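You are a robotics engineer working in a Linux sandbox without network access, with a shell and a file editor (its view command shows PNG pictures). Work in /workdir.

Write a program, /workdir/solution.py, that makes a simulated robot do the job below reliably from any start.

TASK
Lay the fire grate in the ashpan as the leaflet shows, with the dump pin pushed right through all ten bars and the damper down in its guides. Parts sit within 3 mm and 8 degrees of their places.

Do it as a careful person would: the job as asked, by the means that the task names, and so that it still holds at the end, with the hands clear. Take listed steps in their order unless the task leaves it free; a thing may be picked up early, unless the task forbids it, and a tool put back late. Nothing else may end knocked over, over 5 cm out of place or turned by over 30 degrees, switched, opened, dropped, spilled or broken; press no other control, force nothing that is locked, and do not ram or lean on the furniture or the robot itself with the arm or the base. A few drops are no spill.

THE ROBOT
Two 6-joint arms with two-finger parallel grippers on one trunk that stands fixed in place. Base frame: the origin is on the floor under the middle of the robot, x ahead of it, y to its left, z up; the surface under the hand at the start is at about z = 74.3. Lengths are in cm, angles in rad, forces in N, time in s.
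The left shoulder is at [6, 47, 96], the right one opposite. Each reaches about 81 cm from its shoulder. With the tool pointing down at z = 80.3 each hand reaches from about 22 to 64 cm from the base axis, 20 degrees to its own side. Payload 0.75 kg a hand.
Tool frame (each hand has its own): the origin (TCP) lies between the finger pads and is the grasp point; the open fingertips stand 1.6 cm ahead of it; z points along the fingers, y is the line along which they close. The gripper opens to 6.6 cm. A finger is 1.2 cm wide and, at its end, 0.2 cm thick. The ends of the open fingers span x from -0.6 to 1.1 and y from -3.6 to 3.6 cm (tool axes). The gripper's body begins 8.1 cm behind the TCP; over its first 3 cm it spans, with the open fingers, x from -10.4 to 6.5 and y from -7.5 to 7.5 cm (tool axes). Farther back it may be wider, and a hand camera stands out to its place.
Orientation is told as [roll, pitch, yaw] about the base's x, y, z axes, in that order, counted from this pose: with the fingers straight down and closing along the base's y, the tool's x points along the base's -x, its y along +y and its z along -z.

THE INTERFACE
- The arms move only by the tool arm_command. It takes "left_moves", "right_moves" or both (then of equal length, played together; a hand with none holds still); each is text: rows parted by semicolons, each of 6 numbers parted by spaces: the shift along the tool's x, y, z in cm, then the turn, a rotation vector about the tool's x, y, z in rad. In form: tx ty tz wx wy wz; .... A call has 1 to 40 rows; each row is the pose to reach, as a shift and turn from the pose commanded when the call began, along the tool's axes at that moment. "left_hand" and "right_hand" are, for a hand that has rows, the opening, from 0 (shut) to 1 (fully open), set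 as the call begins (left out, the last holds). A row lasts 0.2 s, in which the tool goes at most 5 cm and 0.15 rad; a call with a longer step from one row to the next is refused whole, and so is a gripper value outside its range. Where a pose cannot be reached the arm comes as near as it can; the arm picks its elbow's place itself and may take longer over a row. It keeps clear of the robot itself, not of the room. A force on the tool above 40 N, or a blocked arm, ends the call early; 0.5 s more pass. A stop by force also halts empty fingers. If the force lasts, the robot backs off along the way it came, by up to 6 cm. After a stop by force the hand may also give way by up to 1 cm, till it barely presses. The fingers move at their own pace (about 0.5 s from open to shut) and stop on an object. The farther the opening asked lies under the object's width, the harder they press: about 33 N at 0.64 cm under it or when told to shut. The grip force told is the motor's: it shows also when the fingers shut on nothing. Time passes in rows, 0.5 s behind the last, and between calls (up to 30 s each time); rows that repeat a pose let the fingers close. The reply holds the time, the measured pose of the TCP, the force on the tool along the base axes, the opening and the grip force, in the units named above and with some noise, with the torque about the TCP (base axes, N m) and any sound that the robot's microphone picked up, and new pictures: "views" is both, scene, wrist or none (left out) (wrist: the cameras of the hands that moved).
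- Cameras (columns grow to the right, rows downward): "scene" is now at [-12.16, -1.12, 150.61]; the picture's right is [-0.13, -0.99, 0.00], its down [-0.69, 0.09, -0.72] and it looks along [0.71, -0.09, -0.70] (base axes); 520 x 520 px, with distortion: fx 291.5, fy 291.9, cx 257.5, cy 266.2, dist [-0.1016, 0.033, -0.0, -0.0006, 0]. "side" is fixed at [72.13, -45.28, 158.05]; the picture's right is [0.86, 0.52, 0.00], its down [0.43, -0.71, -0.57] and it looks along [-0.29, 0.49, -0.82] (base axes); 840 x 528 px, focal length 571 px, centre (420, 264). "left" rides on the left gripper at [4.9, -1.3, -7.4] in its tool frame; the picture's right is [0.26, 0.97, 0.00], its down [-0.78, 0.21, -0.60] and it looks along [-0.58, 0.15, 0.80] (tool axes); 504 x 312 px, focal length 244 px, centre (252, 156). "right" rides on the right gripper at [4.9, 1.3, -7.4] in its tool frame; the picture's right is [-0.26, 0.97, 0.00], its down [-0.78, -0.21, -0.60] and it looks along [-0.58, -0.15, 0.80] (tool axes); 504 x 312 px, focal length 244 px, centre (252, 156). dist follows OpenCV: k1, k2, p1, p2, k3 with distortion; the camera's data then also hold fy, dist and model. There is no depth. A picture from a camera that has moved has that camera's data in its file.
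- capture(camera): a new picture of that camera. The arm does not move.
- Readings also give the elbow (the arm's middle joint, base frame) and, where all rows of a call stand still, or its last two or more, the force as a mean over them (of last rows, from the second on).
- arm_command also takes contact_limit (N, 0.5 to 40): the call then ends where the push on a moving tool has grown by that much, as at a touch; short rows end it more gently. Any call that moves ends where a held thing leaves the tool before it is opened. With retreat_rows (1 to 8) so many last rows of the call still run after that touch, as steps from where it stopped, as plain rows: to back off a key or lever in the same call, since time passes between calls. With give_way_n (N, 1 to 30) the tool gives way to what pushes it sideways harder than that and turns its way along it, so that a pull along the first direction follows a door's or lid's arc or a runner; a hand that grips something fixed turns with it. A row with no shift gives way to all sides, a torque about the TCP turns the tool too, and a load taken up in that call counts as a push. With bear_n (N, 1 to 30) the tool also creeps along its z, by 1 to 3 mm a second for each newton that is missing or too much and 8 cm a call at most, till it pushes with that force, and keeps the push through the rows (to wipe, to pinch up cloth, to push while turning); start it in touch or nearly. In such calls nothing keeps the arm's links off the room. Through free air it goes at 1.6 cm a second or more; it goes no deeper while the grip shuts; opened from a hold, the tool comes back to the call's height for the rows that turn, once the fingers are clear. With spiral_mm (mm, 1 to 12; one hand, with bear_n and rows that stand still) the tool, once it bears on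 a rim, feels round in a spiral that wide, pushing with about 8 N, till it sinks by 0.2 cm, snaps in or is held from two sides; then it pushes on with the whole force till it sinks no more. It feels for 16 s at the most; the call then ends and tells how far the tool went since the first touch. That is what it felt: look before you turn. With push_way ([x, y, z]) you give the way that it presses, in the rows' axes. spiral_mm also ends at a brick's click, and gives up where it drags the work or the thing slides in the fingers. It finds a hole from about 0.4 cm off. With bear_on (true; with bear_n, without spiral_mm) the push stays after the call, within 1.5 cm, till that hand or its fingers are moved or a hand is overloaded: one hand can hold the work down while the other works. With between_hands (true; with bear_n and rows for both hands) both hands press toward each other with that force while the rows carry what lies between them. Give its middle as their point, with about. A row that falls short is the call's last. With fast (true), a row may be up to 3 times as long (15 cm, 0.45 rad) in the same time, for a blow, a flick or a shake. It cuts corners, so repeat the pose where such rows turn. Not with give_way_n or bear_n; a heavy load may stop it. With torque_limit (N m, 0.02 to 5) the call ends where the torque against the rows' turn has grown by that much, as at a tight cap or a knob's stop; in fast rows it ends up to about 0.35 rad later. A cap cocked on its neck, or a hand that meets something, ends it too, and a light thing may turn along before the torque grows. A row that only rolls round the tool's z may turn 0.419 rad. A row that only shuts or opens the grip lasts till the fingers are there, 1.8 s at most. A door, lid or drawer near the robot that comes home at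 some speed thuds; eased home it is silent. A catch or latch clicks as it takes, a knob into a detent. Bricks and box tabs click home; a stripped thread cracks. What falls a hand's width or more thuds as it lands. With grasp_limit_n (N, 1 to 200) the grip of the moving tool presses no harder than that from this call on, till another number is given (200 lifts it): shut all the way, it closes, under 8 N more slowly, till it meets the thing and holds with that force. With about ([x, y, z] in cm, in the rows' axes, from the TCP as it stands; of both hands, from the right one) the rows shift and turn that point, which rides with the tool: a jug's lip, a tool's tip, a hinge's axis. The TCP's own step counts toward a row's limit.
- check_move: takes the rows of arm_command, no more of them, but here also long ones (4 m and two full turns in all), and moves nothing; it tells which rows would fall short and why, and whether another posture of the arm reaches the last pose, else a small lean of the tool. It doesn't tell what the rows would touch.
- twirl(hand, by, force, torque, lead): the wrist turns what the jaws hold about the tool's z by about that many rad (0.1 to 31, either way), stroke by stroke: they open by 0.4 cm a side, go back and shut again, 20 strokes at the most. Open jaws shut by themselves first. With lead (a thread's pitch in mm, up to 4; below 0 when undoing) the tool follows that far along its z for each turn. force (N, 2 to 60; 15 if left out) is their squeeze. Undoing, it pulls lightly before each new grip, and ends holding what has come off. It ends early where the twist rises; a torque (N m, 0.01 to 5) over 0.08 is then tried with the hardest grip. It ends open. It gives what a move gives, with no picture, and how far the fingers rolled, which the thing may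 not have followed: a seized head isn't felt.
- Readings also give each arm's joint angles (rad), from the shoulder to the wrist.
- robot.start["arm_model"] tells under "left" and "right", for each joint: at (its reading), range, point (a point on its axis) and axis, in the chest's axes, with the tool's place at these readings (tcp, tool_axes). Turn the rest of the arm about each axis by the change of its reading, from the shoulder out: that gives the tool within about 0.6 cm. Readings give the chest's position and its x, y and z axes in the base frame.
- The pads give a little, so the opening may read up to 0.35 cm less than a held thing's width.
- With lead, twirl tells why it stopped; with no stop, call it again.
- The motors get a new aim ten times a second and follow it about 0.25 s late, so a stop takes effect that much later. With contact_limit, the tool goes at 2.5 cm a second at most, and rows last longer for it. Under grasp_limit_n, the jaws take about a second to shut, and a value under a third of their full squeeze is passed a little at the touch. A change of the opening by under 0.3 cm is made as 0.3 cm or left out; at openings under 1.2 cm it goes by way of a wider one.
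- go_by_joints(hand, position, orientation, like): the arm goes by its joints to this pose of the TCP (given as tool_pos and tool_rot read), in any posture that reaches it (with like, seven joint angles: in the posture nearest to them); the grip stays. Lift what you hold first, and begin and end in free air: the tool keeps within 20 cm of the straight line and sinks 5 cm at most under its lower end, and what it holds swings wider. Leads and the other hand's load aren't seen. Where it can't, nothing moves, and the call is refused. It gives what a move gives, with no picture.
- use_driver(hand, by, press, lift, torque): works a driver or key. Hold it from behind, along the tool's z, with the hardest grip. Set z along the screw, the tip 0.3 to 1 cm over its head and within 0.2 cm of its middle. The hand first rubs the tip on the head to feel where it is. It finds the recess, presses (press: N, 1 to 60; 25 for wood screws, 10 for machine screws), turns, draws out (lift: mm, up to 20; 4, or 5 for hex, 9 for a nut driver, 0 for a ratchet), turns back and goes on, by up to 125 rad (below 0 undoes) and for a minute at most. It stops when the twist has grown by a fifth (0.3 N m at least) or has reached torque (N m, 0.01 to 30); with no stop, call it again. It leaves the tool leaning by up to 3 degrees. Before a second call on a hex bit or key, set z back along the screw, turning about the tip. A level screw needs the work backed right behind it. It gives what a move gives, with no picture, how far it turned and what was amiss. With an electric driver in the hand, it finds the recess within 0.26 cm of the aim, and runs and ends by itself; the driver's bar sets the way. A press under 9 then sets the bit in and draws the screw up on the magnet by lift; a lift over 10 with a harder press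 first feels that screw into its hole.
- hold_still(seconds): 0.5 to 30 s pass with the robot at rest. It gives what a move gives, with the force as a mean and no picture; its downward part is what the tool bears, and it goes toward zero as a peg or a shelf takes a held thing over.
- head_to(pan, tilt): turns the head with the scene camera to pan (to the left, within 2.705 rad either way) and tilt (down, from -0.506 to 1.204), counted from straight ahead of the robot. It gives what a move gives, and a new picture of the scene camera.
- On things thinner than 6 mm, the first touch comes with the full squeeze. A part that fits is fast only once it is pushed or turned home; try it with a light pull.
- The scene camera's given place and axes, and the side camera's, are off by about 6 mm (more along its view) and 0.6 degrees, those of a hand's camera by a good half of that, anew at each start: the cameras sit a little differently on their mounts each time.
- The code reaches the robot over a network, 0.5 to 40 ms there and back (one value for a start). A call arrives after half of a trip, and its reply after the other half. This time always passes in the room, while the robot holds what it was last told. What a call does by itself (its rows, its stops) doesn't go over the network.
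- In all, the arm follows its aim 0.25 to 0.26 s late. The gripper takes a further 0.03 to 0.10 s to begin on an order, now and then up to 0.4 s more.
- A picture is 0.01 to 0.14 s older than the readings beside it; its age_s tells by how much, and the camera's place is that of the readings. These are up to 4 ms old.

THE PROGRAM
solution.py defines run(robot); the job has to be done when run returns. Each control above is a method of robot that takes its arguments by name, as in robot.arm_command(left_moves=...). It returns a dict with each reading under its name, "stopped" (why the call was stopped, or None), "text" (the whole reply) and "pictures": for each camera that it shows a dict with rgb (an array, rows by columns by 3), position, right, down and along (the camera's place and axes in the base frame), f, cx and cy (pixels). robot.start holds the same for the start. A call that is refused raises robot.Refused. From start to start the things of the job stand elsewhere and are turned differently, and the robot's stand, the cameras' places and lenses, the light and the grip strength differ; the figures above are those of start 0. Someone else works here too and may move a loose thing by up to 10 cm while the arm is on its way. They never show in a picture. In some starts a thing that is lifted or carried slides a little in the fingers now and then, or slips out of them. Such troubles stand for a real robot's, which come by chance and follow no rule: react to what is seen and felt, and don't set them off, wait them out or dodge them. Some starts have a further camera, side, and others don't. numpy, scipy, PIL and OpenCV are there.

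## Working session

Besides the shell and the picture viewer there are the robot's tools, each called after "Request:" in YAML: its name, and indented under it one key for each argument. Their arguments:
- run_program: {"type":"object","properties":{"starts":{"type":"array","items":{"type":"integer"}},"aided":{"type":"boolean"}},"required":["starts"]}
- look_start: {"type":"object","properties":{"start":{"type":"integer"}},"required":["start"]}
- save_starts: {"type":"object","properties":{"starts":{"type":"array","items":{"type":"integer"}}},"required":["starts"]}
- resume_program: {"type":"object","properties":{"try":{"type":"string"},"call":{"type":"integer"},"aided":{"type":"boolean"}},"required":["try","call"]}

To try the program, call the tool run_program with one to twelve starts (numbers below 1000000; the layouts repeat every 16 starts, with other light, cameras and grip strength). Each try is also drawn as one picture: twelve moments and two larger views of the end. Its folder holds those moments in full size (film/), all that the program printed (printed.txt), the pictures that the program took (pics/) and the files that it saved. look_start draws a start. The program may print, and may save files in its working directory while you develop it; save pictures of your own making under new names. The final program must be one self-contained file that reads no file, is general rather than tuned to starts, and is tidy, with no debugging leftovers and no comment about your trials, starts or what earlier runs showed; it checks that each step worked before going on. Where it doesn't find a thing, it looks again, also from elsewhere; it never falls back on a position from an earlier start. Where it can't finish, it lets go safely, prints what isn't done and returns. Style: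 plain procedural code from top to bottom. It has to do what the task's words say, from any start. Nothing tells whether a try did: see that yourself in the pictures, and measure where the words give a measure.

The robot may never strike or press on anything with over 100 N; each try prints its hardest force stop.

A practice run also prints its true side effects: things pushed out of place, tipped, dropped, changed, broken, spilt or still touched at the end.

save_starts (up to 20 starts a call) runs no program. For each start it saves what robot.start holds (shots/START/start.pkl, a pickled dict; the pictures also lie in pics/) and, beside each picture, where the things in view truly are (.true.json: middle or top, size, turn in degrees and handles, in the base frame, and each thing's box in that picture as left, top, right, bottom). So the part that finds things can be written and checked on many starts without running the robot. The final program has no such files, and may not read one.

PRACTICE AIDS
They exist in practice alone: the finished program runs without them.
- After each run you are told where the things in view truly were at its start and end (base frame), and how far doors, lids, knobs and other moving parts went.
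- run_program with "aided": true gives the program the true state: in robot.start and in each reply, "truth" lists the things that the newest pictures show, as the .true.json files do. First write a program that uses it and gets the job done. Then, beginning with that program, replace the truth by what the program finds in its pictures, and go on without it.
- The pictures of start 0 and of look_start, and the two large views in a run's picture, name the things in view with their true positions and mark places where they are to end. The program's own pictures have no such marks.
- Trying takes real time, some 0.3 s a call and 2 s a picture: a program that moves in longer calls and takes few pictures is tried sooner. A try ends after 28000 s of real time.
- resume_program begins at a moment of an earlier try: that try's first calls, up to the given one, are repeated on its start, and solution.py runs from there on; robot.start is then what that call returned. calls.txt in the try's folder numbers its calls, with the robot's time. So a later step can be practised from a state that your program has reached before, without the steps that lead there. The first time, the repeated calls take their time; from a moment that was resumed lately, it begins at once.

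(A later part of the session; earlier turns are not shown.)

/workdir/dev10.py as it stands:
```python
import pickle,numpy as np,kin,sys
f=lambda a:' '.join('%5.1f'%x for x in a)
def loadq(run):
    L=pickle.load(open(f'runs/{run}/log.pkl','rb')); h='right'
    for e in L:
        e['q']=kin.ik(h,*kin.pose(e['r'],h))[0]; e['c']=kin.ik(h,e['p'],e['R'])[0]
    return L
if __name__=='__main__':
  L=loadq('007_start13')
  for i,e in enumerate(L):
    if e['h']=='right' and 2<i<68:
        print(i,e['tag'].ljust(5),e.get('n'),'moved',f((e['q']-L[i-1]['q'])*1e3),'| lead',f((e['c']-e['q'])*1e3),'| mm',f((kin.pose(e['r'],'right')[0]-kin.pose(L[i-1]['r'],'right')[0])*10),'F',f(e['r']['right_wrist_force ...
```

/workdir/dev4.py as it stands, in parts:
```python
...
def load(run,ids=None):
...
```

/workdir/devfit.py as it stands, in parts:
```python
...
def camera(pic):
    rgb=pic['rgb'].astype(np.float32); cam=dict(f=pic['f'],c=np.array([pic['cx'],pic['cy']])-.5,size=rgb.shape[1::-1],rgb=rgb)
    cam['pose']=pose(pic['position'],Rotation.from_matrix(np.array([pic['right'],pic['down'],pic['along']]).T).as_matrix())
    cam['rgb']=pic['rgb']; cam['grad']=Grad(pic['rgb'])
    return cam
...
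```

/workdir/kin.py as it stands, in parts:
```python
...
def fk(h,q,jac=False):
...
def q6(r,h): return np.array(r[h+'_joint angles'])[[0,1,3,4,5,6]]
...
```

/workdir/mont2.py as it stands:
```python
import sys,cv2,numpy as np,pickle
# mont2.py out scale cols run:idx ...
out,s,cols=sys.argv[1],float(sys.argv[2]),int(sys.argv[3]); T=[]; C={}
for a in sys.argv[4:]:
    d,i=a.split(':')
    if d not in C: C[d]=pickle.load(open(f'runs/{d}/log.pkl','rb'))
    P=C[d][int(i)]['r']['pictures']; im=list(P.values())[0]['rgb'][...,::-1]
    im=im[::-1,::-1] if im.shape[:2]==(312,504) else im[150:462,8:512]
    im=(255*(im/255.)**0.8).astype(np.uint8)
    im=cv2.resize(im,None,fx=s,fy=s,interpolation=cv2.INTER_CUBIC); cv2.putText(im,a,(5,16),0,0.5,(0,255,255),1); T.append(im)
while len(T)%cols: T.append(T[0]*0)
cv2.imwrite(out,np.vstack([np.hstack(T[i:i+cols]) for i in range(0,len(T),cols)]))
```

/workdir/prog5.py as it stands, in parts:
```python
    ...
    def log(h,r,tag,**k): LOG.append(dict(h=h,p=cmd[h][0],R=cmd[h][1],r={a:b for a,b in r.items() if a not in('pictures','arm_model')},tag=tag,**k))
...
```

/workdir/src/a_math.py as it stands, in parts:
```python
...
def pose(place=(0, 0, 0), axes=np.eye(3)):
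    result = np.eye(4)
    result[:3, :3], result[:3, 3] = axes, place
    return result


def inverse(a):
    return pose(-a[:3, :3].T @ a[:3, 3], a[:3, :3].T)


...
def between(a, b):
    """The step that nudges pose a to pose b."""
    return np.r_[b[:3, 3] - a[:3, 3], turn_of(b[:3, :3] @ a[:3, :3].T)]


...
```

```bash
cd /workdir && python3 - <<'E'
from dev10 import *
L=loadq('007_start13')
for i,e in enumerate(L):
    if e['h']=='right' and (6<i<16 or 32<i<40 or 68<i<128):
        q=kin.q6(e['r'],'right'); p,R,J,_=kin.fk('right',q,True); tau=J.T@np.r_[np.array(e['r']['right_wrist_force'])/100,e['r']['right_ft_torque']]
        print(i,e['tag'].ljust(5),e.get('n'),'moved',f((q-kin.q6(L[i-1]['r'],'right'))*1e3),'| lead',f((e['c']-q)*1e3),'| ik-raw',f((e['q']-q)*1e3),'tau',' '.join('%5.2f'%x for x in tau))
E
```

```text
7 rand  3 moved   2.0   0.0   6.0  -4.0   2.0   5.0 | lead   2.0 -31.0  11.1  -6.3 -11.7   5.6 | ik-raw   0.3  -0.3  -0.9  -0.3   0.3   0.1 tau  0.80 -2.64 -4.66 -0.42 -2.92  0.04
8 rand  1 moved   0.0   0.0  24.0   0.0 -25.0   1.0 | lead  -1.5 -35.8  -3.0   0.1   1.2   1.6 | ik-raw   0.3  -3.0   3.7  -0.1  -1.6   1.9 tau  1.00 -0.06 -2.42 -0.19 -2.17 -0.07
9 rand  1 moved   0.0   0.0  -2.0   0.0   0.0   0.0 | lead  -3.2 -27.2  -2.1   2.6 -12.1  -0.9 | ik-raw   0.4  -2.1   3.2  -0.1   0.6   3.3 tau -0.51  1.34  2.67  0.18  2.00 -0.07
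10 rand  1 moved   0.0  54.0 -124.0  65.0  67.0 -31.0 | lead  -2.1  -9.9 -13.8  -3.9   5.2   3.7 | ik-raw  -0.4  -2.5   1.6  -1.5  -0.1   1.1 tau -1.94  3.34  7.29  0.36  5.20 -0.01
11 rand  1 moved   2.0 -63.0 166.0 -79.0 -75.0  44.0 | lead  -0.1 -55.1   8.7  -7.5 -10.9   1.6 | ik-raw   0.3  -1.1   1.5  -0.1   0.2   1.7 tau  2.20 -0.97 -6.57 -0.28 -5.08  0.04
12 rand  1 moved  10.0   0.0   2.0   0.0   1.0  24.0 | lead   2.3 -47.6  -7.9  -5.7   0.4   7.6 | ik-raw   0.7  -1.6   0.3   1.2   1.7   1.2 tau -0.31  3.88  2.78  0.60  0.40  0.05
13 hold  1 moved   0.0  -2.0  -2.0   0.0   0.0   0.0 | lead   2.3 -45.6  -5.9  -5.7   0.4   7.6 | ik-raw   1.6  -0.0  -0.6   0.3   2.9   0.4 tau  0.10  3.07  1.71  0.49 -0.14  0.02
14 rand  6 moved -14.0   0.0 -29.0  20.0  11.0 -47.0 | lead  -1.9 -29.6 -13.6   1.4   4.7  -1.7 | ik-raw   1.1  -2.4   2.4  -1.4  -2.4   2.0 tau -0.84  3.56  5.17  0.53  2.72 -0.05
15 rand  6 moved  -5.0  -1.0  35.0   0.0 -12.0 -10.0 | lead  -3.0 -49.0   0.6  -3.7  -7.5  -1.8 | ik-raw  -0.7  -1.8   0.7  -0.5   0.1   1.9 tau  1.97 -1.24 -6.83 -0.46 -5.15  0.02
33 up    1 moved   1.0   0.0 -14.0  -8.0  26.0 -12.0 | lead   3.8 -45.1 -20.5  -7.3  13.4  -1.6 | ik-raw   0.4  -1.3   1.2  -1.5   0.3   0.7 tau -1.04  4.56  3.75  0.58  1.07  0.08
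34 down  2 moved   0.0  -1.0  38.0 -13.0 -65.0  26.0 | lead   3.8 -20.8   0.7  -8.2   2.6   8.0 | ik-raw   0.7  -3.0   3.8  -1.4  -2.1   1.6 tau  0.72 -2.87 -4.18 -0.42 -2.16  0.02
35 up    2 moved   0.0   1.0 -55.0   7.0  77.0 -31.0 | lead   2.3 -42.2 -10.0  -0.4   4.1   0.5 | ik-raw   0.5  -2.3   0.7   0.7  -0.1   0.9 tau -0.66  4.45  4.65  0.55  1.98 -0.02
36 down  8 moved   0.0  -1.0  41.0  -7.0 -63.0  28.0 | lead   2.3 -18.2   8.8  -7.3  -8.8   8.1 | ik-raw   0.5  -2.5   2.7  -0.5   0.7   0.6 tau  1.33 -3.42 -4.19 -0.25 -1.99 -0.00
37 up    1 moved   4.0   0.0 -36.0   7.0  63.0 -23.0 | lead   3.8 -42.2  -9.5  -2.2   2.1   2.7 | ik-raw   0.1  -0.4  -0.6  -1.6   1.2   1.6 tau -1.16  3.99  4.31  0.38  1.89  0.01
38 down  2 moved   0.0   0.0  36.0  -8.0 -63.0  28.0 | lead   3.8 -18.7  13.5  -8.2 -10.6  10.4 | ik-raw   0.5  -1.3   1.2  -1.1   2.0   1.6 tau  0.35 -2.42 -3.23 -0.37 -1.53 -0.02
39 up    2 moved   0.0   0.0 -41.0   8.0  70.0 -30.0 | lead   2.3 -43.2 -12.2  -0.6   2.6  -0.4 | ik-raw   1.3  -1.6   2.0  -1.6   0.6   2.4 tau -1.14  4.22  3.87  0.32  1.38  0.01
69 rand  3 moved  -6.0   2.0 -45.0   7.0   6.0 -25.0 | lead  -1.0  -7.1 -10.0  -4.2  -2.8   0.2 | ik-raw  -0.1  -2.0   1.0   1.4  -1.2  -0.8 tau -0.39  0.81  4.67  0.46  2.49 -0.02
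70 rand  1 moved -22.0   0.0   7.0   2.0  -6.0 -22.0 | lead  -1.1 -29.2   7.0  -0.2  -5.6  -4.7 | ik-raw   0.8  -2.1   2.6  -2.2   0.0   1.2 tau  0.80 -0.82 -4.22 -0.22 -1.93  0.11
71 rand  1 moved  -4.0  -9.0  42.0  -2.0 -29.0   0.0 | lead   0.3 -42.3  10.1  -6.0  -7.1   9.9 | ik-raw   2.0  -2.2   2.5  -4.7   0.0   6.5 tau  1.44  0.85 -4.39 -0.36 -2.36 -0.12
72 rand  1 moved   0.0   0.0 -14.0  12.0   0.0 -40.0 | lead  -0.6 -28.8  -5.5  -1.0  -5.4  -1.2 | ik-raw   0.8  -2.1   0.1   0.6   1.2   1.0 tau  0.08  2.47  3.14  0.28  1.00 -0.09
73 rand  3 moved  14.0  -5.0   1.0  -3.0  28.0  15.0 | lead   7.2 -40.8   7.9 -11.7  -0.9  20.3 | ik-raw   1.2  -2.6   2.1  -3.1  -0.6   3.9 tau  0.29  1.27 -3.07 -0.42 -2.28 -0.11
74 rand  6 moved  -9.0  -4.0   4.0   3.0 -11.0  19.0 | lead  -0.5 -39.2   4.7  -9.0 -10.7   6.5 | ik-raw   1.2  -1.6   1.5  -3.0   0.2   3.4 tau  1.55  1.12 -2.78 -0.11 -1.63 -0.07
75 hold  1 moved   0.0  -1.0   2.0   0.0  -2.0   0.0 | lead  -0.5 -38.2   2.7  -9.0  -8.7   6.5 | ik-raw   0.7  -1.7   0.4  -1.8   1.3   1.9 tau  1.07  1.78 -1.90 -0.05 -1.33 -0.05
76 rand  1 moved  -1.0  -9.0   0.0   0.0  -1.0  -1.0 | lead   1.4 -39.2   4.3 -12.0  -1.4  14.7 | ik-raw   0.6  -2.0   1.7  -0.9   0.3   3.7 tau  1.21  1.02 -3.67 -0.21 -2.08 -0.03
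77 rand  3 moved   7.0   0.0  -2.0  -5.0   1.0  14.0 | lead   5.2 -12.0 -13.9  -2.0  10.1   4.8 | ik-raw   0.1  -2.6   1.4   0.7   1.3   0.4 tau -1.07  1.48  4.57  0.24  2.01 -0.08
78 rand  3 moved   7.0   0.0   0.0   0.0   2.0   5.0 | lead   6.3 -24.1   0.4 -12.7   2.8  20.0 | ik-raw   0.3  -2.1   0.6  -1.0   1.5   1.5 tau -0.00  0.44 -0.04  0.01 -0.46 -0.00
79 rand  1 moved   0.0   0.0  -2.0   5.0   2.0  -2.0 | lead   1.9 -10.5  -5.7  -6.5   1.7   8.1 | ik-raw   0.7  -2.1   2.3  -2.3   0.6   4.2 tau -0.77  0.65  3.70  0.22  1.55 -0.05
80 rand  6 moved -26.0   0.0  -5.0 110.0   7.0 -134.0 | lead  -0.7 -23.9  -8.3  -1.6  -1.3   0.6 | ik-raw   1.1  -2.4   3.2  -1.9  -0.9   3.4 tau  0.49  2.76  3.29  0.37  0.84 -0.07
81 rand  3 moved  10.0  42.0 -33.0 -85.0   9.0  84.0 | lead   4.1  -6.1  -6.5 -12.4  -2.8  15.5 | ik-raw  -0.1  -2.8   1.0  -1.3  -0.3   1.8 tau -0.98  0.64  5.15  0.55  2.39  0.10
82 hold  1 moved   0.0   0.0  -4.0   0.0   0.0   0.0 | lead   4.1  -6.1  -2.5 -12.4  -2.8  15.5 | ik-raw   0.3  -2.0   2.7  -1.5   0.3   1.1 tau -1.02  0.24  3.94  0.35  1.89  0.07
83 rand  6 moved   7.0 -16.0  23.0 -32.0  -2.0  27.0 | lead   1.1 -43.8  10.5  -2.4  -9.3  -0.1 | ik-raw  -0.5  -1.8   1.1   0.4  -0.1   2.1 tau  0.72  0.63 -4.65 -0.37 -2.49  0.02
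84 rand  3 moved  17.0  -2.0   2.0   7.0  10.0  20.0 | lead   6.8 -34.4  -2.4  -5.8   3.4  16.1 | ik-raw   2.0  -1.2   1.5  -2.8   0.6   3.2 tau -0.27  2.61  0.27 -0.12 -0.79 -0.11
85 rand  3 moved   0.0   0.0  -6.0   7.0  -8.0  -4.0 | lead  -2.5 -21.2  -9.4  -0.6  -8.4  -7.2 | ik-raw   1.4  -1.9   3.2   0.6   0.2  -0.5 tau -0.14  1.95  3.66  0.60  1.75  0.14
86 rand  1 moved -14.0 -10.0   0.0  27.0   7.0 -30.0 | lead   0.3 -37.0   2.8 -10.7   1.3  12.2 | ik-raw   0.2  -0.7   1.8   0.9   0.9   0.1 tau  0.98  2.08 -2.02 -0.05 -2.06 -0.05
87 rand  3 moved  -8.0   0.0   2.0 -20.0 -21.0  -8.0 | lead  -2.3 -14.6   1.6  -7.7  -8.4   2.7 | ik-raw  -0.1  -2.2   1.1  -0.2   1.9   1.1 tau  0.33 -0.82 -1.15  0.01 -0.12  0.08
88 rand  1 moved  21.0   0.0   9.0 -14.0   1.0  42.0 | lead   1.8 -30.0   7.1 -10.3  -0.6  11.6 | ik-raw  -0.8  -2.2   1.8   0.1  -0.9   2.4 tau  0.15 -0.60 -4.15 -0.36 -2.36  0.07
89 hold  1 moved   0.0   0.0   2.0   0.0   0.0   0.0 | lead   1.8 -30.0   5.1 -10.3  -0.6  11.6 | ik-raw  -0.9  -2.5  -0.5   2.4   2.0  -0.6 tau  0.02  0.18 -2.90 -0.24 -1.82  0.06
90 rand  1 moved -13.0   0.0  10.0  27.0   0.0 -18.0 | lead  -2.4 -37.5   3.1  -1.7  -1.5   0.3 | ik-raw  -0.4  -2.9   2.0  -1.5  -0.8   1.3 tau  0.58  0.98 -3.21 -0.35 -2.00 -0.09
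91 rand  1 moved -20.0  -2.0  -2.0  10.0  11.0  -7.0 | lead  -5.5 -40.0 -10.6   7.7   1.9 -10.2 | ik-raw   0.7  -2.4   4.1  -2.0  -0.6   5.5 tau  0.37  3.63  2.62  0.38  0.03 -0.04
92 rand  3 moved  13.0   0.0   0.0 -19.0  -5.0  -3.0 | lead   4.1 -31.6  -3.3 -10.4 -12.2  10.9 | ik-raw   0.9  -2.5   1.9  -2.0  -0.7   2.3 tau -0.77  2.13  2.21  0.17  0.98  0.04
93 rand  6 moved   7.0   0.0  -1.0 -44.0   3.0   7.0 | lead   0.6 -16.8  -5.1   0.8   2.4  -3.6 | ik-raw  -0.7  -3.1   1.6   0.6   0.2  -1.5 tau -0.94  0.44  1.69  0.20  0.60  0.12
94 rand  3 moved  23.0   4.0 -20.0 -31.0   9.0 101.0 | lead   5.4  -4.5  -8.8 -10.5  -1.0   7.6 | ik-raw   0.8  -2.1   3.8  -3.8  -1.6   4.0 tau -1.45 -0.11  3.24  0.26  1.95  0.08
95 up    2 moved -12.0 -51.0 -13.0 115.0  68.0 -152.0 | lead  -3.1 -39.9 -11.6   6.4   6.7  -8.9 | ik-raw   0.7  -1.4   2.5  -2.6  -0.2   2.7 tau  0.37  4.34  4.19  0.58  0.70 -0.07
96 down  2 moved   0.0  21.0  20.0 -54.0 -70.0  70.0 | lead  -3.1  -1.2   0.6   1.2  -4.8  -6.0 | ik-raw  -0.1  -1.9   2.2  -1.9   0.7   1.4 tau  0.11 -3.06 -3.21 -0.35 -0.56  0.05
97 up    1 moved   0.0 -26.0  -8.0  50.0  66.0 -68.0 | lead  -4.8 -34.9 -17.9   7.8   4.8  -8.8 | ik-raw  -0.5  -3.2   2.4  -1.1  -1.2   3.0 tau  0.40  3.93  3.38  0.46  0.38 -0.09
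98 down  8 moved  -2.0  28.0  10.0 -52.0 -71.0  66.0 | lead  -2.8  -2.6   3.9  -0.6  -5.6  -0.8 | ik-raw   0.0  -1.9   2.7  -0.1  -1.2  -0.6 tau  0.52 -2.86 -2.99 -0.23 -0.60  0.03
99 up    1 moved  -3.0 -16.0 -19.0  52.0  65.0 -70.0 | lead  -2.2 -35.2 -18.9   7.8   8.5  -6.5 | ik-raw  -0.7  -0.8  -0.1   1.6   1.5   0.8 tau  0.03  4.14  3.36  0.39  0.38 -0.07
100 down  2 moved  -2.0  28.0   7.0 -48.0 -65.0  63.0 | lead  -0.2  -2.9   5.2  -4.4  -7.3   4.2 | ik-raw  -0.6  -3.1   2.0   0.3  -0.5  -1.0 tau  0.76 -2.74 -2.85 -0.12 -0.61  0.06
101 up    2 moved   0.0 -35.0 -16.0  61.0  82.0 -77.0 | lead   1.7 -39.8 -12.6   2.0   5.0  -0.3 | ik-raw  -0.3  -2.2   1.6  -1.2  -0.8   2.9 tau -0.37  3.68  3.00  0.29  0.33 -0.03
102 down  8 moved   0.0  26.0  12.0 -51.0 -70.0  65.0 | lead   1.7  -6.7   8.1  -4.9  -6.6   6.3 | ik-raw   0.8  -2.5   2.5  -0.3   1.1   1.2 tau -0.05 -2.90 -3.06 -0.35 -0.53  0.05
103 up    1 moved   2.0 -33.0   0.0  47.0  65.0 -56.0 | lead   1.0 -40.8  -7.8   0.7   2.6  -1.6 | ik-raw   0.5  -2.6   2.4  -0.5   1.6   2.3 tau -0.35  4.10  3.09  0.27  0.29 -0.05
104 down  2 moved   0.0  23.0  16.0 -52.0 -70.0  65.0 | lead   1.0  -3.8   8.6  -7.3  -9.3   7.1 | ik-raw   0.2  -1.5   1.9  -0.2   1.1   1.1 tau  0.18 -2.94 -3.18 -0.24 -0.62  0.10
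105 up    1 moved   0.0 -21.0 -16.0  52.0  68.0 -68.0 | lead  -1.9 -41.1  -5.4  -0.5  -0.1   0.8 | ik-raw  -0.2  -1.9   2.9  -1.4  -2.1   0.8 tau  0.06  4.03  3.51  0.42  0.47 -0.07
106 down  8 moved  -2.0  23.0  20.0 -54.0 -73.0  64.0 | lead   0.1  -3.8   6.6  -7.3  -8.9  11.2 | ik-raw   0.6  -2.7   2.1   1.5  -1.7   0.7 tau  0.19 -3.07 -3.24 -0.31 -0.62  0.05
107 up    2 moved  -2.0 -18.0 -26.0  56.0  71.0 -70.0 | lead  -2.1 -37.1 -13.0   1.8   4.5  -1.6 | ik-raw   1.7  -1.7   3.2  -2.5  -0.4   3.9 tau  0.17  4.04  3.30  0.44  0.35 -0.05
108 down  2 moved   0.0  21.0  15.0 -49.0 -66.0  61.0 | lead  -2.1   1.7   4.0  -8.6 -10.9  10.3 | ik-raw   0.4  -2.3   2.5  -1.6   0.9   3.5 tau  0.24 -2.94 -3.08 -0.29 -0.58  0.06
109 up    1 moved   5.0 -19.0 -17.0  45.0  70.0 -50.0 | lead   2.0 -35.0 -14.0   1.5   2.8  -0.7 | ik-raw   1.4  -1.5   1.8  -1.9   0.9   4.2 tau -0.54  4.31  3.52  0.28  0.52 -0.05
110 down  8 moved   0.0  31.0   8.0 -50.0 -70.0  64.0 | lead   2.0  -6.1   9.7  -7.9  -8.3   8.4 | ik-raw   0.8  -1.6   2.6  -2.0   0.1   3.5 tau  0.20 -3.44 -3.40 -0.34 -0.62  0.04
111 up    2 moved   0.0 -47.0 -22.0  68.0  96.0 -89.0 | lead  -2.5 -41.5  -6.3   0.8   1.2  -1.0 | ik-raw   0.8  -2.4   2.8   0.4  -0.4   0.1 tau  0.23  4.21  3.36  0.45  0.32 -0.05
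112 steps 1 moved   0.0  -2.0   2.0 -11.0 -18.0  16.0 | lead  -2.5 -21.2   4.4  -4.9  -8.8   4.4 | ik-raw  -0.0  -0.6   0.5  -0.4   1.2   1.1 tau  0.58 -0.87 -3.06 -0.16 -1.22  0.06
113 steps 1 moved  -1.0   0.0   1.0  -5.0 -10.0   4.0 | lead  -1.5 -15.6   7.0  -5.2  -7.1   7.1 | ik-raw   1.0  -1.8   3.6  -1.2  -0.3   2.5 tau  0.70 -2.24 -4.04 -0.27 -1.39  0.05
114 steps 1 moved   0.0   0.0   4.0  -3.0  -7.0   5.0 | lead  -1.5  -9.8   6.6  -7.7  -8.4   8.9 | ik-raw   0.8  -2.0   2.9  -3.4  -0.2   4.2 tau  0.43 -2.36 -3.58 -0.29 -1.05  0.05
115 steps 1 moved   0.0   0.0   2.0  -7.0  -7.0   7.0 | lead  -1.5  -4.0   8.0  -6.3  -9.6   8.9 | ik-raw   0.4  -1.3   2.1  -1.0  -0.7   1.9 tau  0.51 -2.98 -3.28 -0.23 -0.71  0.08
116 steps 1 moved   0.0   7.0   3.0  -5.0  -9.0   9.0 | lead  -1.5  -5.1   8.3  -7.1  -8.9   7.1 | ik-raw  -0.2  -2.3   2.1  -0.2  -0.9  -0.0 tau -0.35 -3.59 -3.71 -0.50 -0.63  0.06
117 steps 1 moved   0.0   6.0   5.0  -7.0  -8.0   8.0 | lead  -1.5  -5.1   6.5  -6.0  -9.0   6.3 | ik-raw   0.0  -2.4   1.2  -1.3  -0.2   3.2 tau -0.02 -3.51 -3.24 -0.40 -0.47  0.04
118 steps 1 moved   0.0   5.0   2.0  -4.0  -7.0   6.0 | lead  -1.5  -4.1   7.6  -8.1 -10.1   7.7 | ik-raw  -0.0  -1.1   1.2  -1.8  -1.2   1.2 tau  0.38 -2.89 -3.06 -0.25 -0.58  0.04
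119 steps 1 moved   0.0   7.0   2.0  -7.0  -9.0   8.0 | lead  -1.5  -5.0   8.6  -7.3  -9.2   7.3 | ik-raw  -0.2  -2.4   2.4  -0.6  -0.2   0.1 tau  0.44 -2.52 -2.70 -0.15 -0.50  0.07
120 steps 1 moved   0.0   7.0   3.0  -7.0  -9.0   7.0 | lead  -1.5  -5.8   8.6  -6.7  -8.2   8.1 | ik-raw  -0.6  -3.0   2.3   0.2   0.4   0.4 tau  0.70 -3.01 -3.25 -0.19 -0.75  0.06
121 steps 1 moved   0.0   7.0   2.0  -5.0  -7.0   7.0 | lead  -1.5  -6.5   9.4  -8.3  -9.2   9.0 | ik-raw  -1.3  -3.4   3.0   0.6  -2.6  -2.7 tau  0.09 -2.78 -2.83 -0.29 -0.45  0.04
122 steps 1 moved   0.0   5.0   3.0  -7.0  -9.0   7.0 | lead  -1.5  -5.1   9.1  -8.0  -8.1  10.1 | ik-raw  -1.2  -2.1   3.3  -0.0  -1.2   1.1 tau  0.22 -3.27 -3.23 -0.28 -0.56  0.08
123 steps 1 moved   0.0   7.0   4.0  -7.0  -8.0  11.0 | lead  -1.5  -5.7   7.7  -7.9  -8.0   7.3 | ik-raw  -1.3  -2.1   1.0   0.6  -0.8  -2.4 tau  0.09 -2.76 -2.79 -0.28 -0.43  0.06
124 steps 1 moved   0.0   7.0   0.0  -7.0  -7.0   5.0 | lead  -1.5  -6.2  10.3  -8.0  -8.8  10.7 | ik-raw  -0.3  -3.4   3.3  -3.1  -0.5   4.7 tau  0.33 -2.94 -3.16 -0.24 -0.65  0.08
125 steps 1 moved  -2.0   5.0   3.0  -7.0  -9.0   7.0 | lead   0.5  -4.6   9.7  -8.4  -7.6  12.4 | ik-raw   0.8  -2.5   3.4  -2.4   0.0   3.7 tau  0.37 -2.86 -2.66 -0.20 -0.40  0.06
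126 steps 1 moved   0.0   7.0   2.0  -7.0  -5.0   9.0 | lead   0.5  -5.0  10.0  -8.9 -10.3  12.2 | ik-raw   0.8  -1.2   0.6   0.1   1.1   2.3 tau  0.17 -3.04 -2.96 -0.28 -0.47  0.07
127 steps 1 moved   0.0   7.0   4.0  -9.0  -9.0  12.0 | lead   0.5  -5.3   8.3  -7.6  -8.9   9.2 | ik-raw  -1.0  -3.8   2.0   3.0  -0.5  -2.5 tau  0.19 -3.31 -3.53 -0.33 -0.70  0.05
```

```bash
cd /workdir && python3 - <<'E'
from dev10 import *
np.set_printoptions(precision=2,suppress=True,linewidth=200)
R=[]
for run in ('007_start13','007_start10','007_start5'):
    L=loadq(run); R.append(np.array([e['c']-kin.q6(e['r'],'right') for e in L])*1e3)
q=kin.q6(L[80]['r'],'right'); p,Rm,J,_=kin.fk('right',q,True); print(q); print(np.linalg.inv(J)[:,:3]*100)
for i in list(range(69,112)):
    print(i,L[i]['tag'].ljust(5),f((L[i]['c']-L[i-1]['c'])*1e3),'|',' | '.join(' '.join('%3.0f'%x for x in r[i]) for r in R))
E
```

```text
[ 0.64  0.29  1.99 -0.41  0.58  0.94]
[[-1.61  2.15 -0.  ]
 [ 2.03  1.52 -2.18]
 [-3.33 -2.48 -0.83]
 [ 1.46 -0.32  1.83]
 [ 0.71  1.53  2.77]
 [-2.99  2.06 -2.18]]
69 rand  -13.3  34.9 -62.0  16.9   5.5 -40.5 |  -1  -7 -10  -4  -3   0 |  -1  -5  -6  -6  -6   8 |  -1  -3 -10  -8  -1   3
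70 rand  -22.1 -22.0  24.0   6.1  -8.8 -26.9 |  -1 -29   7  -0  -6  -5 |  -2 -27   9  -5 -12   4 |   1 -25   4  -7  -3   4
71 rand   -2.7 -22.2  45.1  -7.8 -30.5  14.6 |   0 -42  10  -6  -7  10 |  -2 -37   5 -10  -5   9 |   3 -40   0  -3  -0   3
72 rand   -0.8  13.5 -29.6  17.0   1.6 -51.1 |  -1 -29  -5  -1  -5  -1 |  -3 -24  -8   4  -5  -9 |   2 -26  -8  -0  -0  -1
73 rand   21.8 -17.0  14.4 -13.7  32.5  36.5 |   7 -41   8 -12  -1  20 |   3 -39   4  -1   6   6 |   5 -39   4 -12   1   9
74 rand  -16.7  -2.4   0.7   5.7 -20.7   5.2 |  -0 -39   5  -9 -11   7 |  -4 -39   3  -1  -6  -0 |  -0 -39   5  -4  -4   5
75 hold    0.0   0.0   0.0   0.0   0.0   0.0 |  -0 -38   3  -9  -9   7 |  -4 -38   2  -1  -6  -0 |  -0 -39   3  -4  -4   5
76 rand    0.8 -10.0   1.6  -2.9   6.2   7.2 |   1 -39   4 -12  -1  15 |  -2 -41   3  -7  -2  12 |   0 -41   4  -7   1   7
77 rand   10.8  27.2 -20.2   5.0  12.5   4.0 |   5 -12 -14  -2  10   5 |   5 -14  -9  -7   3   9 |   0 -14  -9  -2  -1   4
78 rand    8.1 -12.1  14.3 -10.7  -5.2  20.2 |   6 -24   0 -13   3  20 |   3 -26   4  -1  -1   3 |   5 -26   7 -13  -6  20
79 rand   -4.4  13.6  -8.1  11.2   0.8 -13.9 |   2 -10  -6  -6   2   8 |   1 -12  -6  -3   2   6 |   1 -12  -1  -5  -0   4
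80 rand  -28.7 -13.4  -7.6 114.9   4.0 -141.5 |  -1 -24  -8  -2  -1   1 |  -1 -24  -8  -1  -1  -0 |  -1 -24  -6  -4  -1  -0
81 rand   14.9  59.8 -31.3 -95.8   7.5  98.9 |   4  -6  -7 -12  -3  15 |   2  -8  -7  -7  -4   7 |   2  -6  -9  -8   1   5
82 hold    0.0   0.0   0.0   0.0   0.0   0.0 |   4  -6  -3 -12  -3  15 |   2  -8  -5  -7  -4   7 |   2  -6  -7  -8   1   5
83 rand    3.9 -53.8  36.1 -21.9  -8.4  11.4 |   1 -44  11  -2  -9  -0 |   5 -42   9 -13  -4  12 |   1 -41   6  -6  -5   1
84 rand   22.7   7.4 -11.0   3.6  22.7  36.2 |   7 -34  -2  -6   3  16 |   3 -33  -2  -3  -1   2 |   1 -33  -5  -3  -1  -1
85 rand   -9.2  13.2 -13.0  12.1 -19.8 -27.3 |  -2 -21  -9  -1  -8  -7 |  -2 -20  -4  -8 -11   3 |  -1 -18  -9   2  -2  -5
86 rand  -11.2 -25.7  12.2  16.9  16.7 -10.6 |   0 -37   3 -11   1  12 |  -2 -40   6  -9   0   5 |  -4 -44   3   3   0  -6
87 rand  -10.6  22.4   0.8 -16.9 -30.7 -17.5 |  -2 -15   2  -8  -8   3 |  -2 -18   5 -10  -9   5 |  -2 -20   2  -7 -11  -0
88 rand   25.1 -15.4  14.6 -16.6   8.8  50.8 |   2 -30   7 -10  -1  12 |   4 -33   5  -3  -3   4 |   6 -35   7 -10  -3  11
89 hold    0.0   0.0   0.0   0.0   0.0   0.0 |   2 -30   5 -10  -1  12 |   2 -32   4  -3  -1   4 |   6 -35   5 -10  -3  11
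90 rand  -17.2  -7.5   8.0  35.6  -0.9 -29.3 |  -2 -37   3  -2  -1   0 |  -2 -39   6  -5  -1   3 |  -1 -39   3   4  -1  -4
91 rand  -23.1  -4.5 -15.7  19.4  14.4 -17.5 |  -5 -40 -11   8   2 -10 |  -5 -40  -8   1  -1  -3 |  -1 -40  -8   1  -0   4
92 rand   22.5   8.4   7.3 -37.0 -19.1  18.1 |   4 -32  -3 -10 -12  11 |   4 -32   2  -6  -5   4 |   4 -30  -0  -6  -8   4
93 rand    3.6  14.8  -2.7 -32.9  17.5  -7.6 |   1 -17  -5   1   2  -4 |   2 -17  -3  -6   2   0 |   2 -15  -3  -4   0   0
94 rand   27.8  16.2 -23.7 -42.3   5.6 112.2 |   5  -5  -9 -10  -1   8 |   3 -10  -6  -5  -1   8 |   3  -6  -4 -12  -4  13
95 up    -20.6 -86.4 -15.8 131.9  75.7 -168.5 |  -3 -40 -12   6   7  -9 |  -3 -38  -8  -1  -5   0 |   1 -42  -5  -4  -0  10
96 down    0.0  59.7  32.2 -59.3 -81.5  72.9 |  -3  -1   1   1  -5  -6 |  -3  -1   2  -8  -7  10 |   2  -8  11 -15  -9  19
97 up     -1.7 -59.7 -26.4  56.6  75.6 -70.8 |  -5 -35 -18   8   5  -9 |  -3 -38 -12   4   5  -2 |   0 -45  -4  -5   1   9
98 down    0.0  60.3  31.7 -60.4 -81.4  74.1 |  -3  -3   4  -1  -6  -1 |  -1  -4   6  -6  -6   8 |   0  -6   7 -13  -6  16
99 up     -2.4 -48.6 -41.7  60.4  79.0 -75.7 |  -2 -35 -19   8   8  -6 |  -3 -42 -10   2   2  -1 |  -0 -46  -5  -5   2   8
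100 down    0.0  60.2  31.0 -60.2 -80.8  73.7 |  -0  -3   5  -4  -7   4 |  -0  -6   7  -7  -7  11 |   2  -8   9 -12  -5  16
101 up      1.9 -71.9 -33.7  67.4  94.4 -81.5 |   2 -40 -13   2   5  -0 |   2 -42  -8   1   2   1 |   4 -42  -8  -5   2   8
102 down    0.0  59.1  32.7 -57.9 -81.6  71.6 |   2  -7   8  -5  -7   6 |   2  -5   6  -7  -7   8 |   4  -7   8 -10  -7  11
103 up      1.3 -67.1 -15.9  52.6  74.2 -63.9 |   1 -41  -8   1   3  -2 |   1 -41  -8   3   3   0 |   3 -43  -8   1   7  -2
104 down    0.0  60.0  32.4 -60.0 -81.9  73.7 |   1  -4   9  -7  -9   7 |   3  -4   5  -5  -5   9 |   3  -2   4  -9  -5   7
105 up     -2.9 -58.4 -29.9  58.8  77.1 -74.3 |  -2 -41  -5  -0  -0   1 |  -2 -39 -11   3   4  -0 |  -2 -34 -16  -0   4  -0
106 down    0.0  60.4  32.0 -60.8 -81.8  74.4 |   0  -4   7  -7  -9  11 |   0  -5   4  -7  -7  11 |   0  -5   4  -7  -3   7
107 up     -4.2 -51.4 -45.6  65.0  84.4 -82.8 |  -2 -37 -13   2   5  -2 |  -2 -39 -11  -0   3   1 |  -4 -42  -9  -0   5  -4
108 down    0.0  59.8  31.9 -59.4 -81.4  72.9 |  -2   2   4  -9 -11  10 |  -0  -7   7  -7  -6   8 |  -2  -3   4  -7  -4   6
109 up      9.1 -55.7 -34.9  55.2  83.7 -61.0 |   2 -35 -14   2   3  -1 |   3 -40 -12   2   5   1 |   2 -37 -16  -0   5  -3
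110 down    0.0  59.9  31.6 -59.4 -81.0  73.1 |   2  -6  10  -8  -8   8 |   3  -4   8  -8  -6  11 |   2  -4   4 -10  -6   9
111 up     -4.5 -82.4 -38.0  76.8 105.5 -98.4 |  -2 -42  -6   1   1  -1 |  -1 -40  -6  -1  -1   4 |  -2 -42  -8  -1   3  -0
```

```bash
cd /workdir && python3 - <<'E'
from dev4 import *
L=pickle.load(open('runs/004_start13/log.pkl','rb'))
for i in list(range(77,85))+list(range(116,124))+[2,9,25,40,50]:
    r=L[i]['r']; h='right'
    if h not in r['pictures']: continue
    T=pose(*kin.pose(r,h)); c=camera(r['pictures'][h])['pose']; F=pose(*kin.fk(h,kin.q6(r,h)))
    print(i,T[:3,3],np.array(r[h+'_tool_rot']),(inverse(T)@c)[:3,3],c[:3,3],between(F,T)*[10,10,10,1e3,1e3,1e3])
for h in('left','right'):
    m=L[0]['r']['arm_model'][h]; print(m if not isinstance(m,dict) else {k:(v if k!='joints' else [(j['at'],j['range']) for j in v]) for k,v in m.items()})
print(L[0]['r']['pictures']['scene'].keys(), L[5]['r']['pictures']['right'].keys())
E
python3 mont2.py tmp/a.png 1.5 2 005_start3:14 005_start3:18 005_start3:17 005_start3:15
```

```text
77 [ 39.66 -30.14 105.95] [ 0.011 -0.59  -0.007] [ 4.802  1.355 -7.461] [ 31.52 -28.81 109.49] [-0.403 -0.583 -0.248 -0.243 -0.421  0.374]
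78 [ 39.71 -30.07 106.03] [ 0.009 -0.593 -0.007] [ 4.788  1.33  -7.448] [ 31.58 -28.75 109.54] [-0.447 -0.453  0.261  0.702 -1.05  -2.435]
79 [ 39.74 -30.02 106.12] [ 0.01  -0.597 -0.009] [ 4.816  1.321 -7.456] [ 31.57 -28.7  109.59] [-0.632  0.172  0.445  0.956 -1.325  0.272]
80 [ 39.77 -30.   106.16] [ 0.011 -0.6   -0.012] [ 4.8    1.344 -7.413] [ 31.63 -28.64 109.58] [-0.484  0.278  0.514  1.775 -1.387  0.973]
81 [ 39.75 -29.95 106.12] [ 0.011 -0.597 -0.006] [ 4.807  1.353 -7.461] [ 31.58 -28.63 109.6 ] [-0.323 -0.283 -0.199  0.684 -0.9   -0.39 ]
82 [ 39.8  -29.96 106.15] [ 0.011 -0.6   -0.006] [ 4.796  1.323 -7.423] [ 31.65 -28.67 109.58] [-0.12   0.044  0.454  2.167 -1.734  0.782]
83 [ 39.8  -29.93 106.16] [ 0.012 -0.599 -0.007] [ 4.799  1.322 -7.426] [ 31.65 -28.64 109.6 ] [-0.25  -0.134 -0.09   0.212 -0.332  0.604]
84 [ 39.81 -29.91 106.18] [ 0.014 -0.598 -0.009] [ 4.814  1.33  -7.412] [ 31.66 -28.61 109.61] [-0.347 -0.574  0.828  0.304 -0.732 -0.803]
116 [43.86 -5.9  87.88] [ 0.    -0.497  0.001] [ 4.802  1.328 -7.44 ] [36.09 -4.58 92.13] [-0.203 -0.233  0.712  1.174 -0.839 -1.846]
117 [43.91 -5.85 87.95] [ 0.002 -0.497  0.   ] [ 4.821  1.325 -7.447] [36.12 -4.54 92.2 ] [ 0.128 -0.376  0.596  0.239 -0.996 -0.679]
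118 [43.92 -5.83 87.97] [ 0.002 -0.497  0.   ] [ 4.821  1.315 -7.447] [36.13 -4.53 92.22] [ 0.228 -0.176  0.796  0.239 -0.996 -0.679]
119 [44.01 -5.73 88.19] [ 0.006 -0.501 -0.004] [ 4.792  1.344 -7.45 ] [36.23 -4.4  92.43] [-0.108 -0.57   0.139  0.594 -1.267 -2.736]
120 [44.07 -5.67 88.28] [ 0.007 -0.501 -0.005] [ 4.784  1.353 -7.467] [36.29 -4.33 92.54] [ 0.08  -0.519  0.659  0.944 -1.378 -1.541]
121 [44.08 -5.6  88.27] [ 0.006 -0.501 -0.005] [ 4.807  1.336 -7.447] [36.29 -4.27 92.5 ] [-0.42  -0.294  0.365  0.886 -1.074 -0.229]
122 [44.08 -5.57 88.27] [ 0.006 -0.501 -0.005] [ 4.807  1.336 -7.447] [36.29 -4.24 92.5 ] [-0.42   0.006  0.365  0.886 -1.074 -0.229]
123 [44.08 -5.57 88.27] [ 0.006 -0.501 -0.005] [ 4.807  1.336 -7.447] [36.29 -4.24 92.5 ] [-0.42   0.006  0.365  0.886 -1.074 -0.229]
2 [ 39.81 -15.05  98.39] [ 0.005 -0.096 -0.003] [ 4.802  1.331 -7.438] [ 34.32 -13.74 105.34] [-0.305 -0.02   1.477  1.103 -2.286 -0.136]
9 [ 34.04 -14.17  82.29] [-0.016 -0.489 -0.002] [ 4.83   1.346 -7.407] [ 26.31 -12.69  86.54] [-0.077 -0.482  0.834  1.262 -0.808 -0.435]
25 [ 45.87 -26.82  81.03] [ 0.031 -0.302  1.562] [ 4.797  1.282 -7.46 ] [ 44.76 -33.62  86.76] [-0.019 -0.162  0.861  1.385 -1.449 -1.628]
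{'at': [1.04179, 0.17157, 0.00017, 1.25594, 0.0, 1.7277, 1.03969], 'range': [[-3.05433, 3.05433], [-1.81514, 1.22173], [0.0, 0.0], [0.03491, 3.10669], [-3.05433, 3.05433], [-1.8326, 2.19911], [-3.05433, 3.05433]], 'point': [[6.0, 47.0, -4.81], [6.0, 47.0, 0.0], [6.0, 47.0, 0.0], [11.55, 37.51, 28.54], [21.54, 20.42, 31.4], [26.53, 11.88, 32.83], [26.46, 12.0, 22.36]], 'axis': [[0.0, 0.0, -1.0], [0.8633, 0.5047, 0.0], [0.0, 0.0, 0.0], [0.8633, 0.5047, 0.0], [-0.4995, 0.8545, -0.1429], [0.8633, 0.5047, 0.0], [0.0068, -0.0117, 0.9999]], 'slides': [False, False, False, False, False, False, False], 'tcp': [26.4, 12.11, 12.86], 'tool_axes': [[-1.0, 0.0012, 0.006], [0.0013, 0.9999, 0.0117], [-0.006, 0.0117, -0.9999]]}
{'at': [0.89134, 0.2152, 0.0, 1.37689, 0.00105, 1.55893, 0.88767], 'range': [[-3.05433, 3.05433], [-1.81514, 1.22173], [0.0, 0.0], [0.03491, 3.10669], [-3.05433, 3.05433], [-1.8326, 2.19911], [-3.05433, 3.05433]], 'point': [[6.0, -47.0, -4.8], [6.0, -47.0, 0.0], [6.0, -47.0, 0.0], [13.68, -37.49, 28.04], [26.24, -21.94, 27.61], [32.53, -14.16, 27.4], [32.46, -14.23, 16.92]], 'axis': [[0.0, 0.0, 1.0], [-0.7779, 0.6283, 0.0], [0.0, 0.0, 0.0], [-0.7779, 0.6283, 0.0], [0.6282, 0.7778, -0.0213], [-0.7779, 0.6284, 0.001], [-0.0067, -0.0067, -1.0]], 'slides': [False, False, False, False, False, False, False], 'tcp': [32.4, -14.29, 7.43], 'tool_axes': [[-1.0, -0.0028, 0.0059], [-0.0029, 1.0, -0.0067], [-0.0059, -0.0067, -1.0]]}
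dict_keys(['position', 'right', 'down', 'along', 'f', 'cx', 'cy', 'fy', 'dist', 'model', 'age_s', 'rgb']) dict_keys(['position', 'right', 'down', 'along', 'f', 'cx', 'cy', 'age_s', 'rgb'])
```

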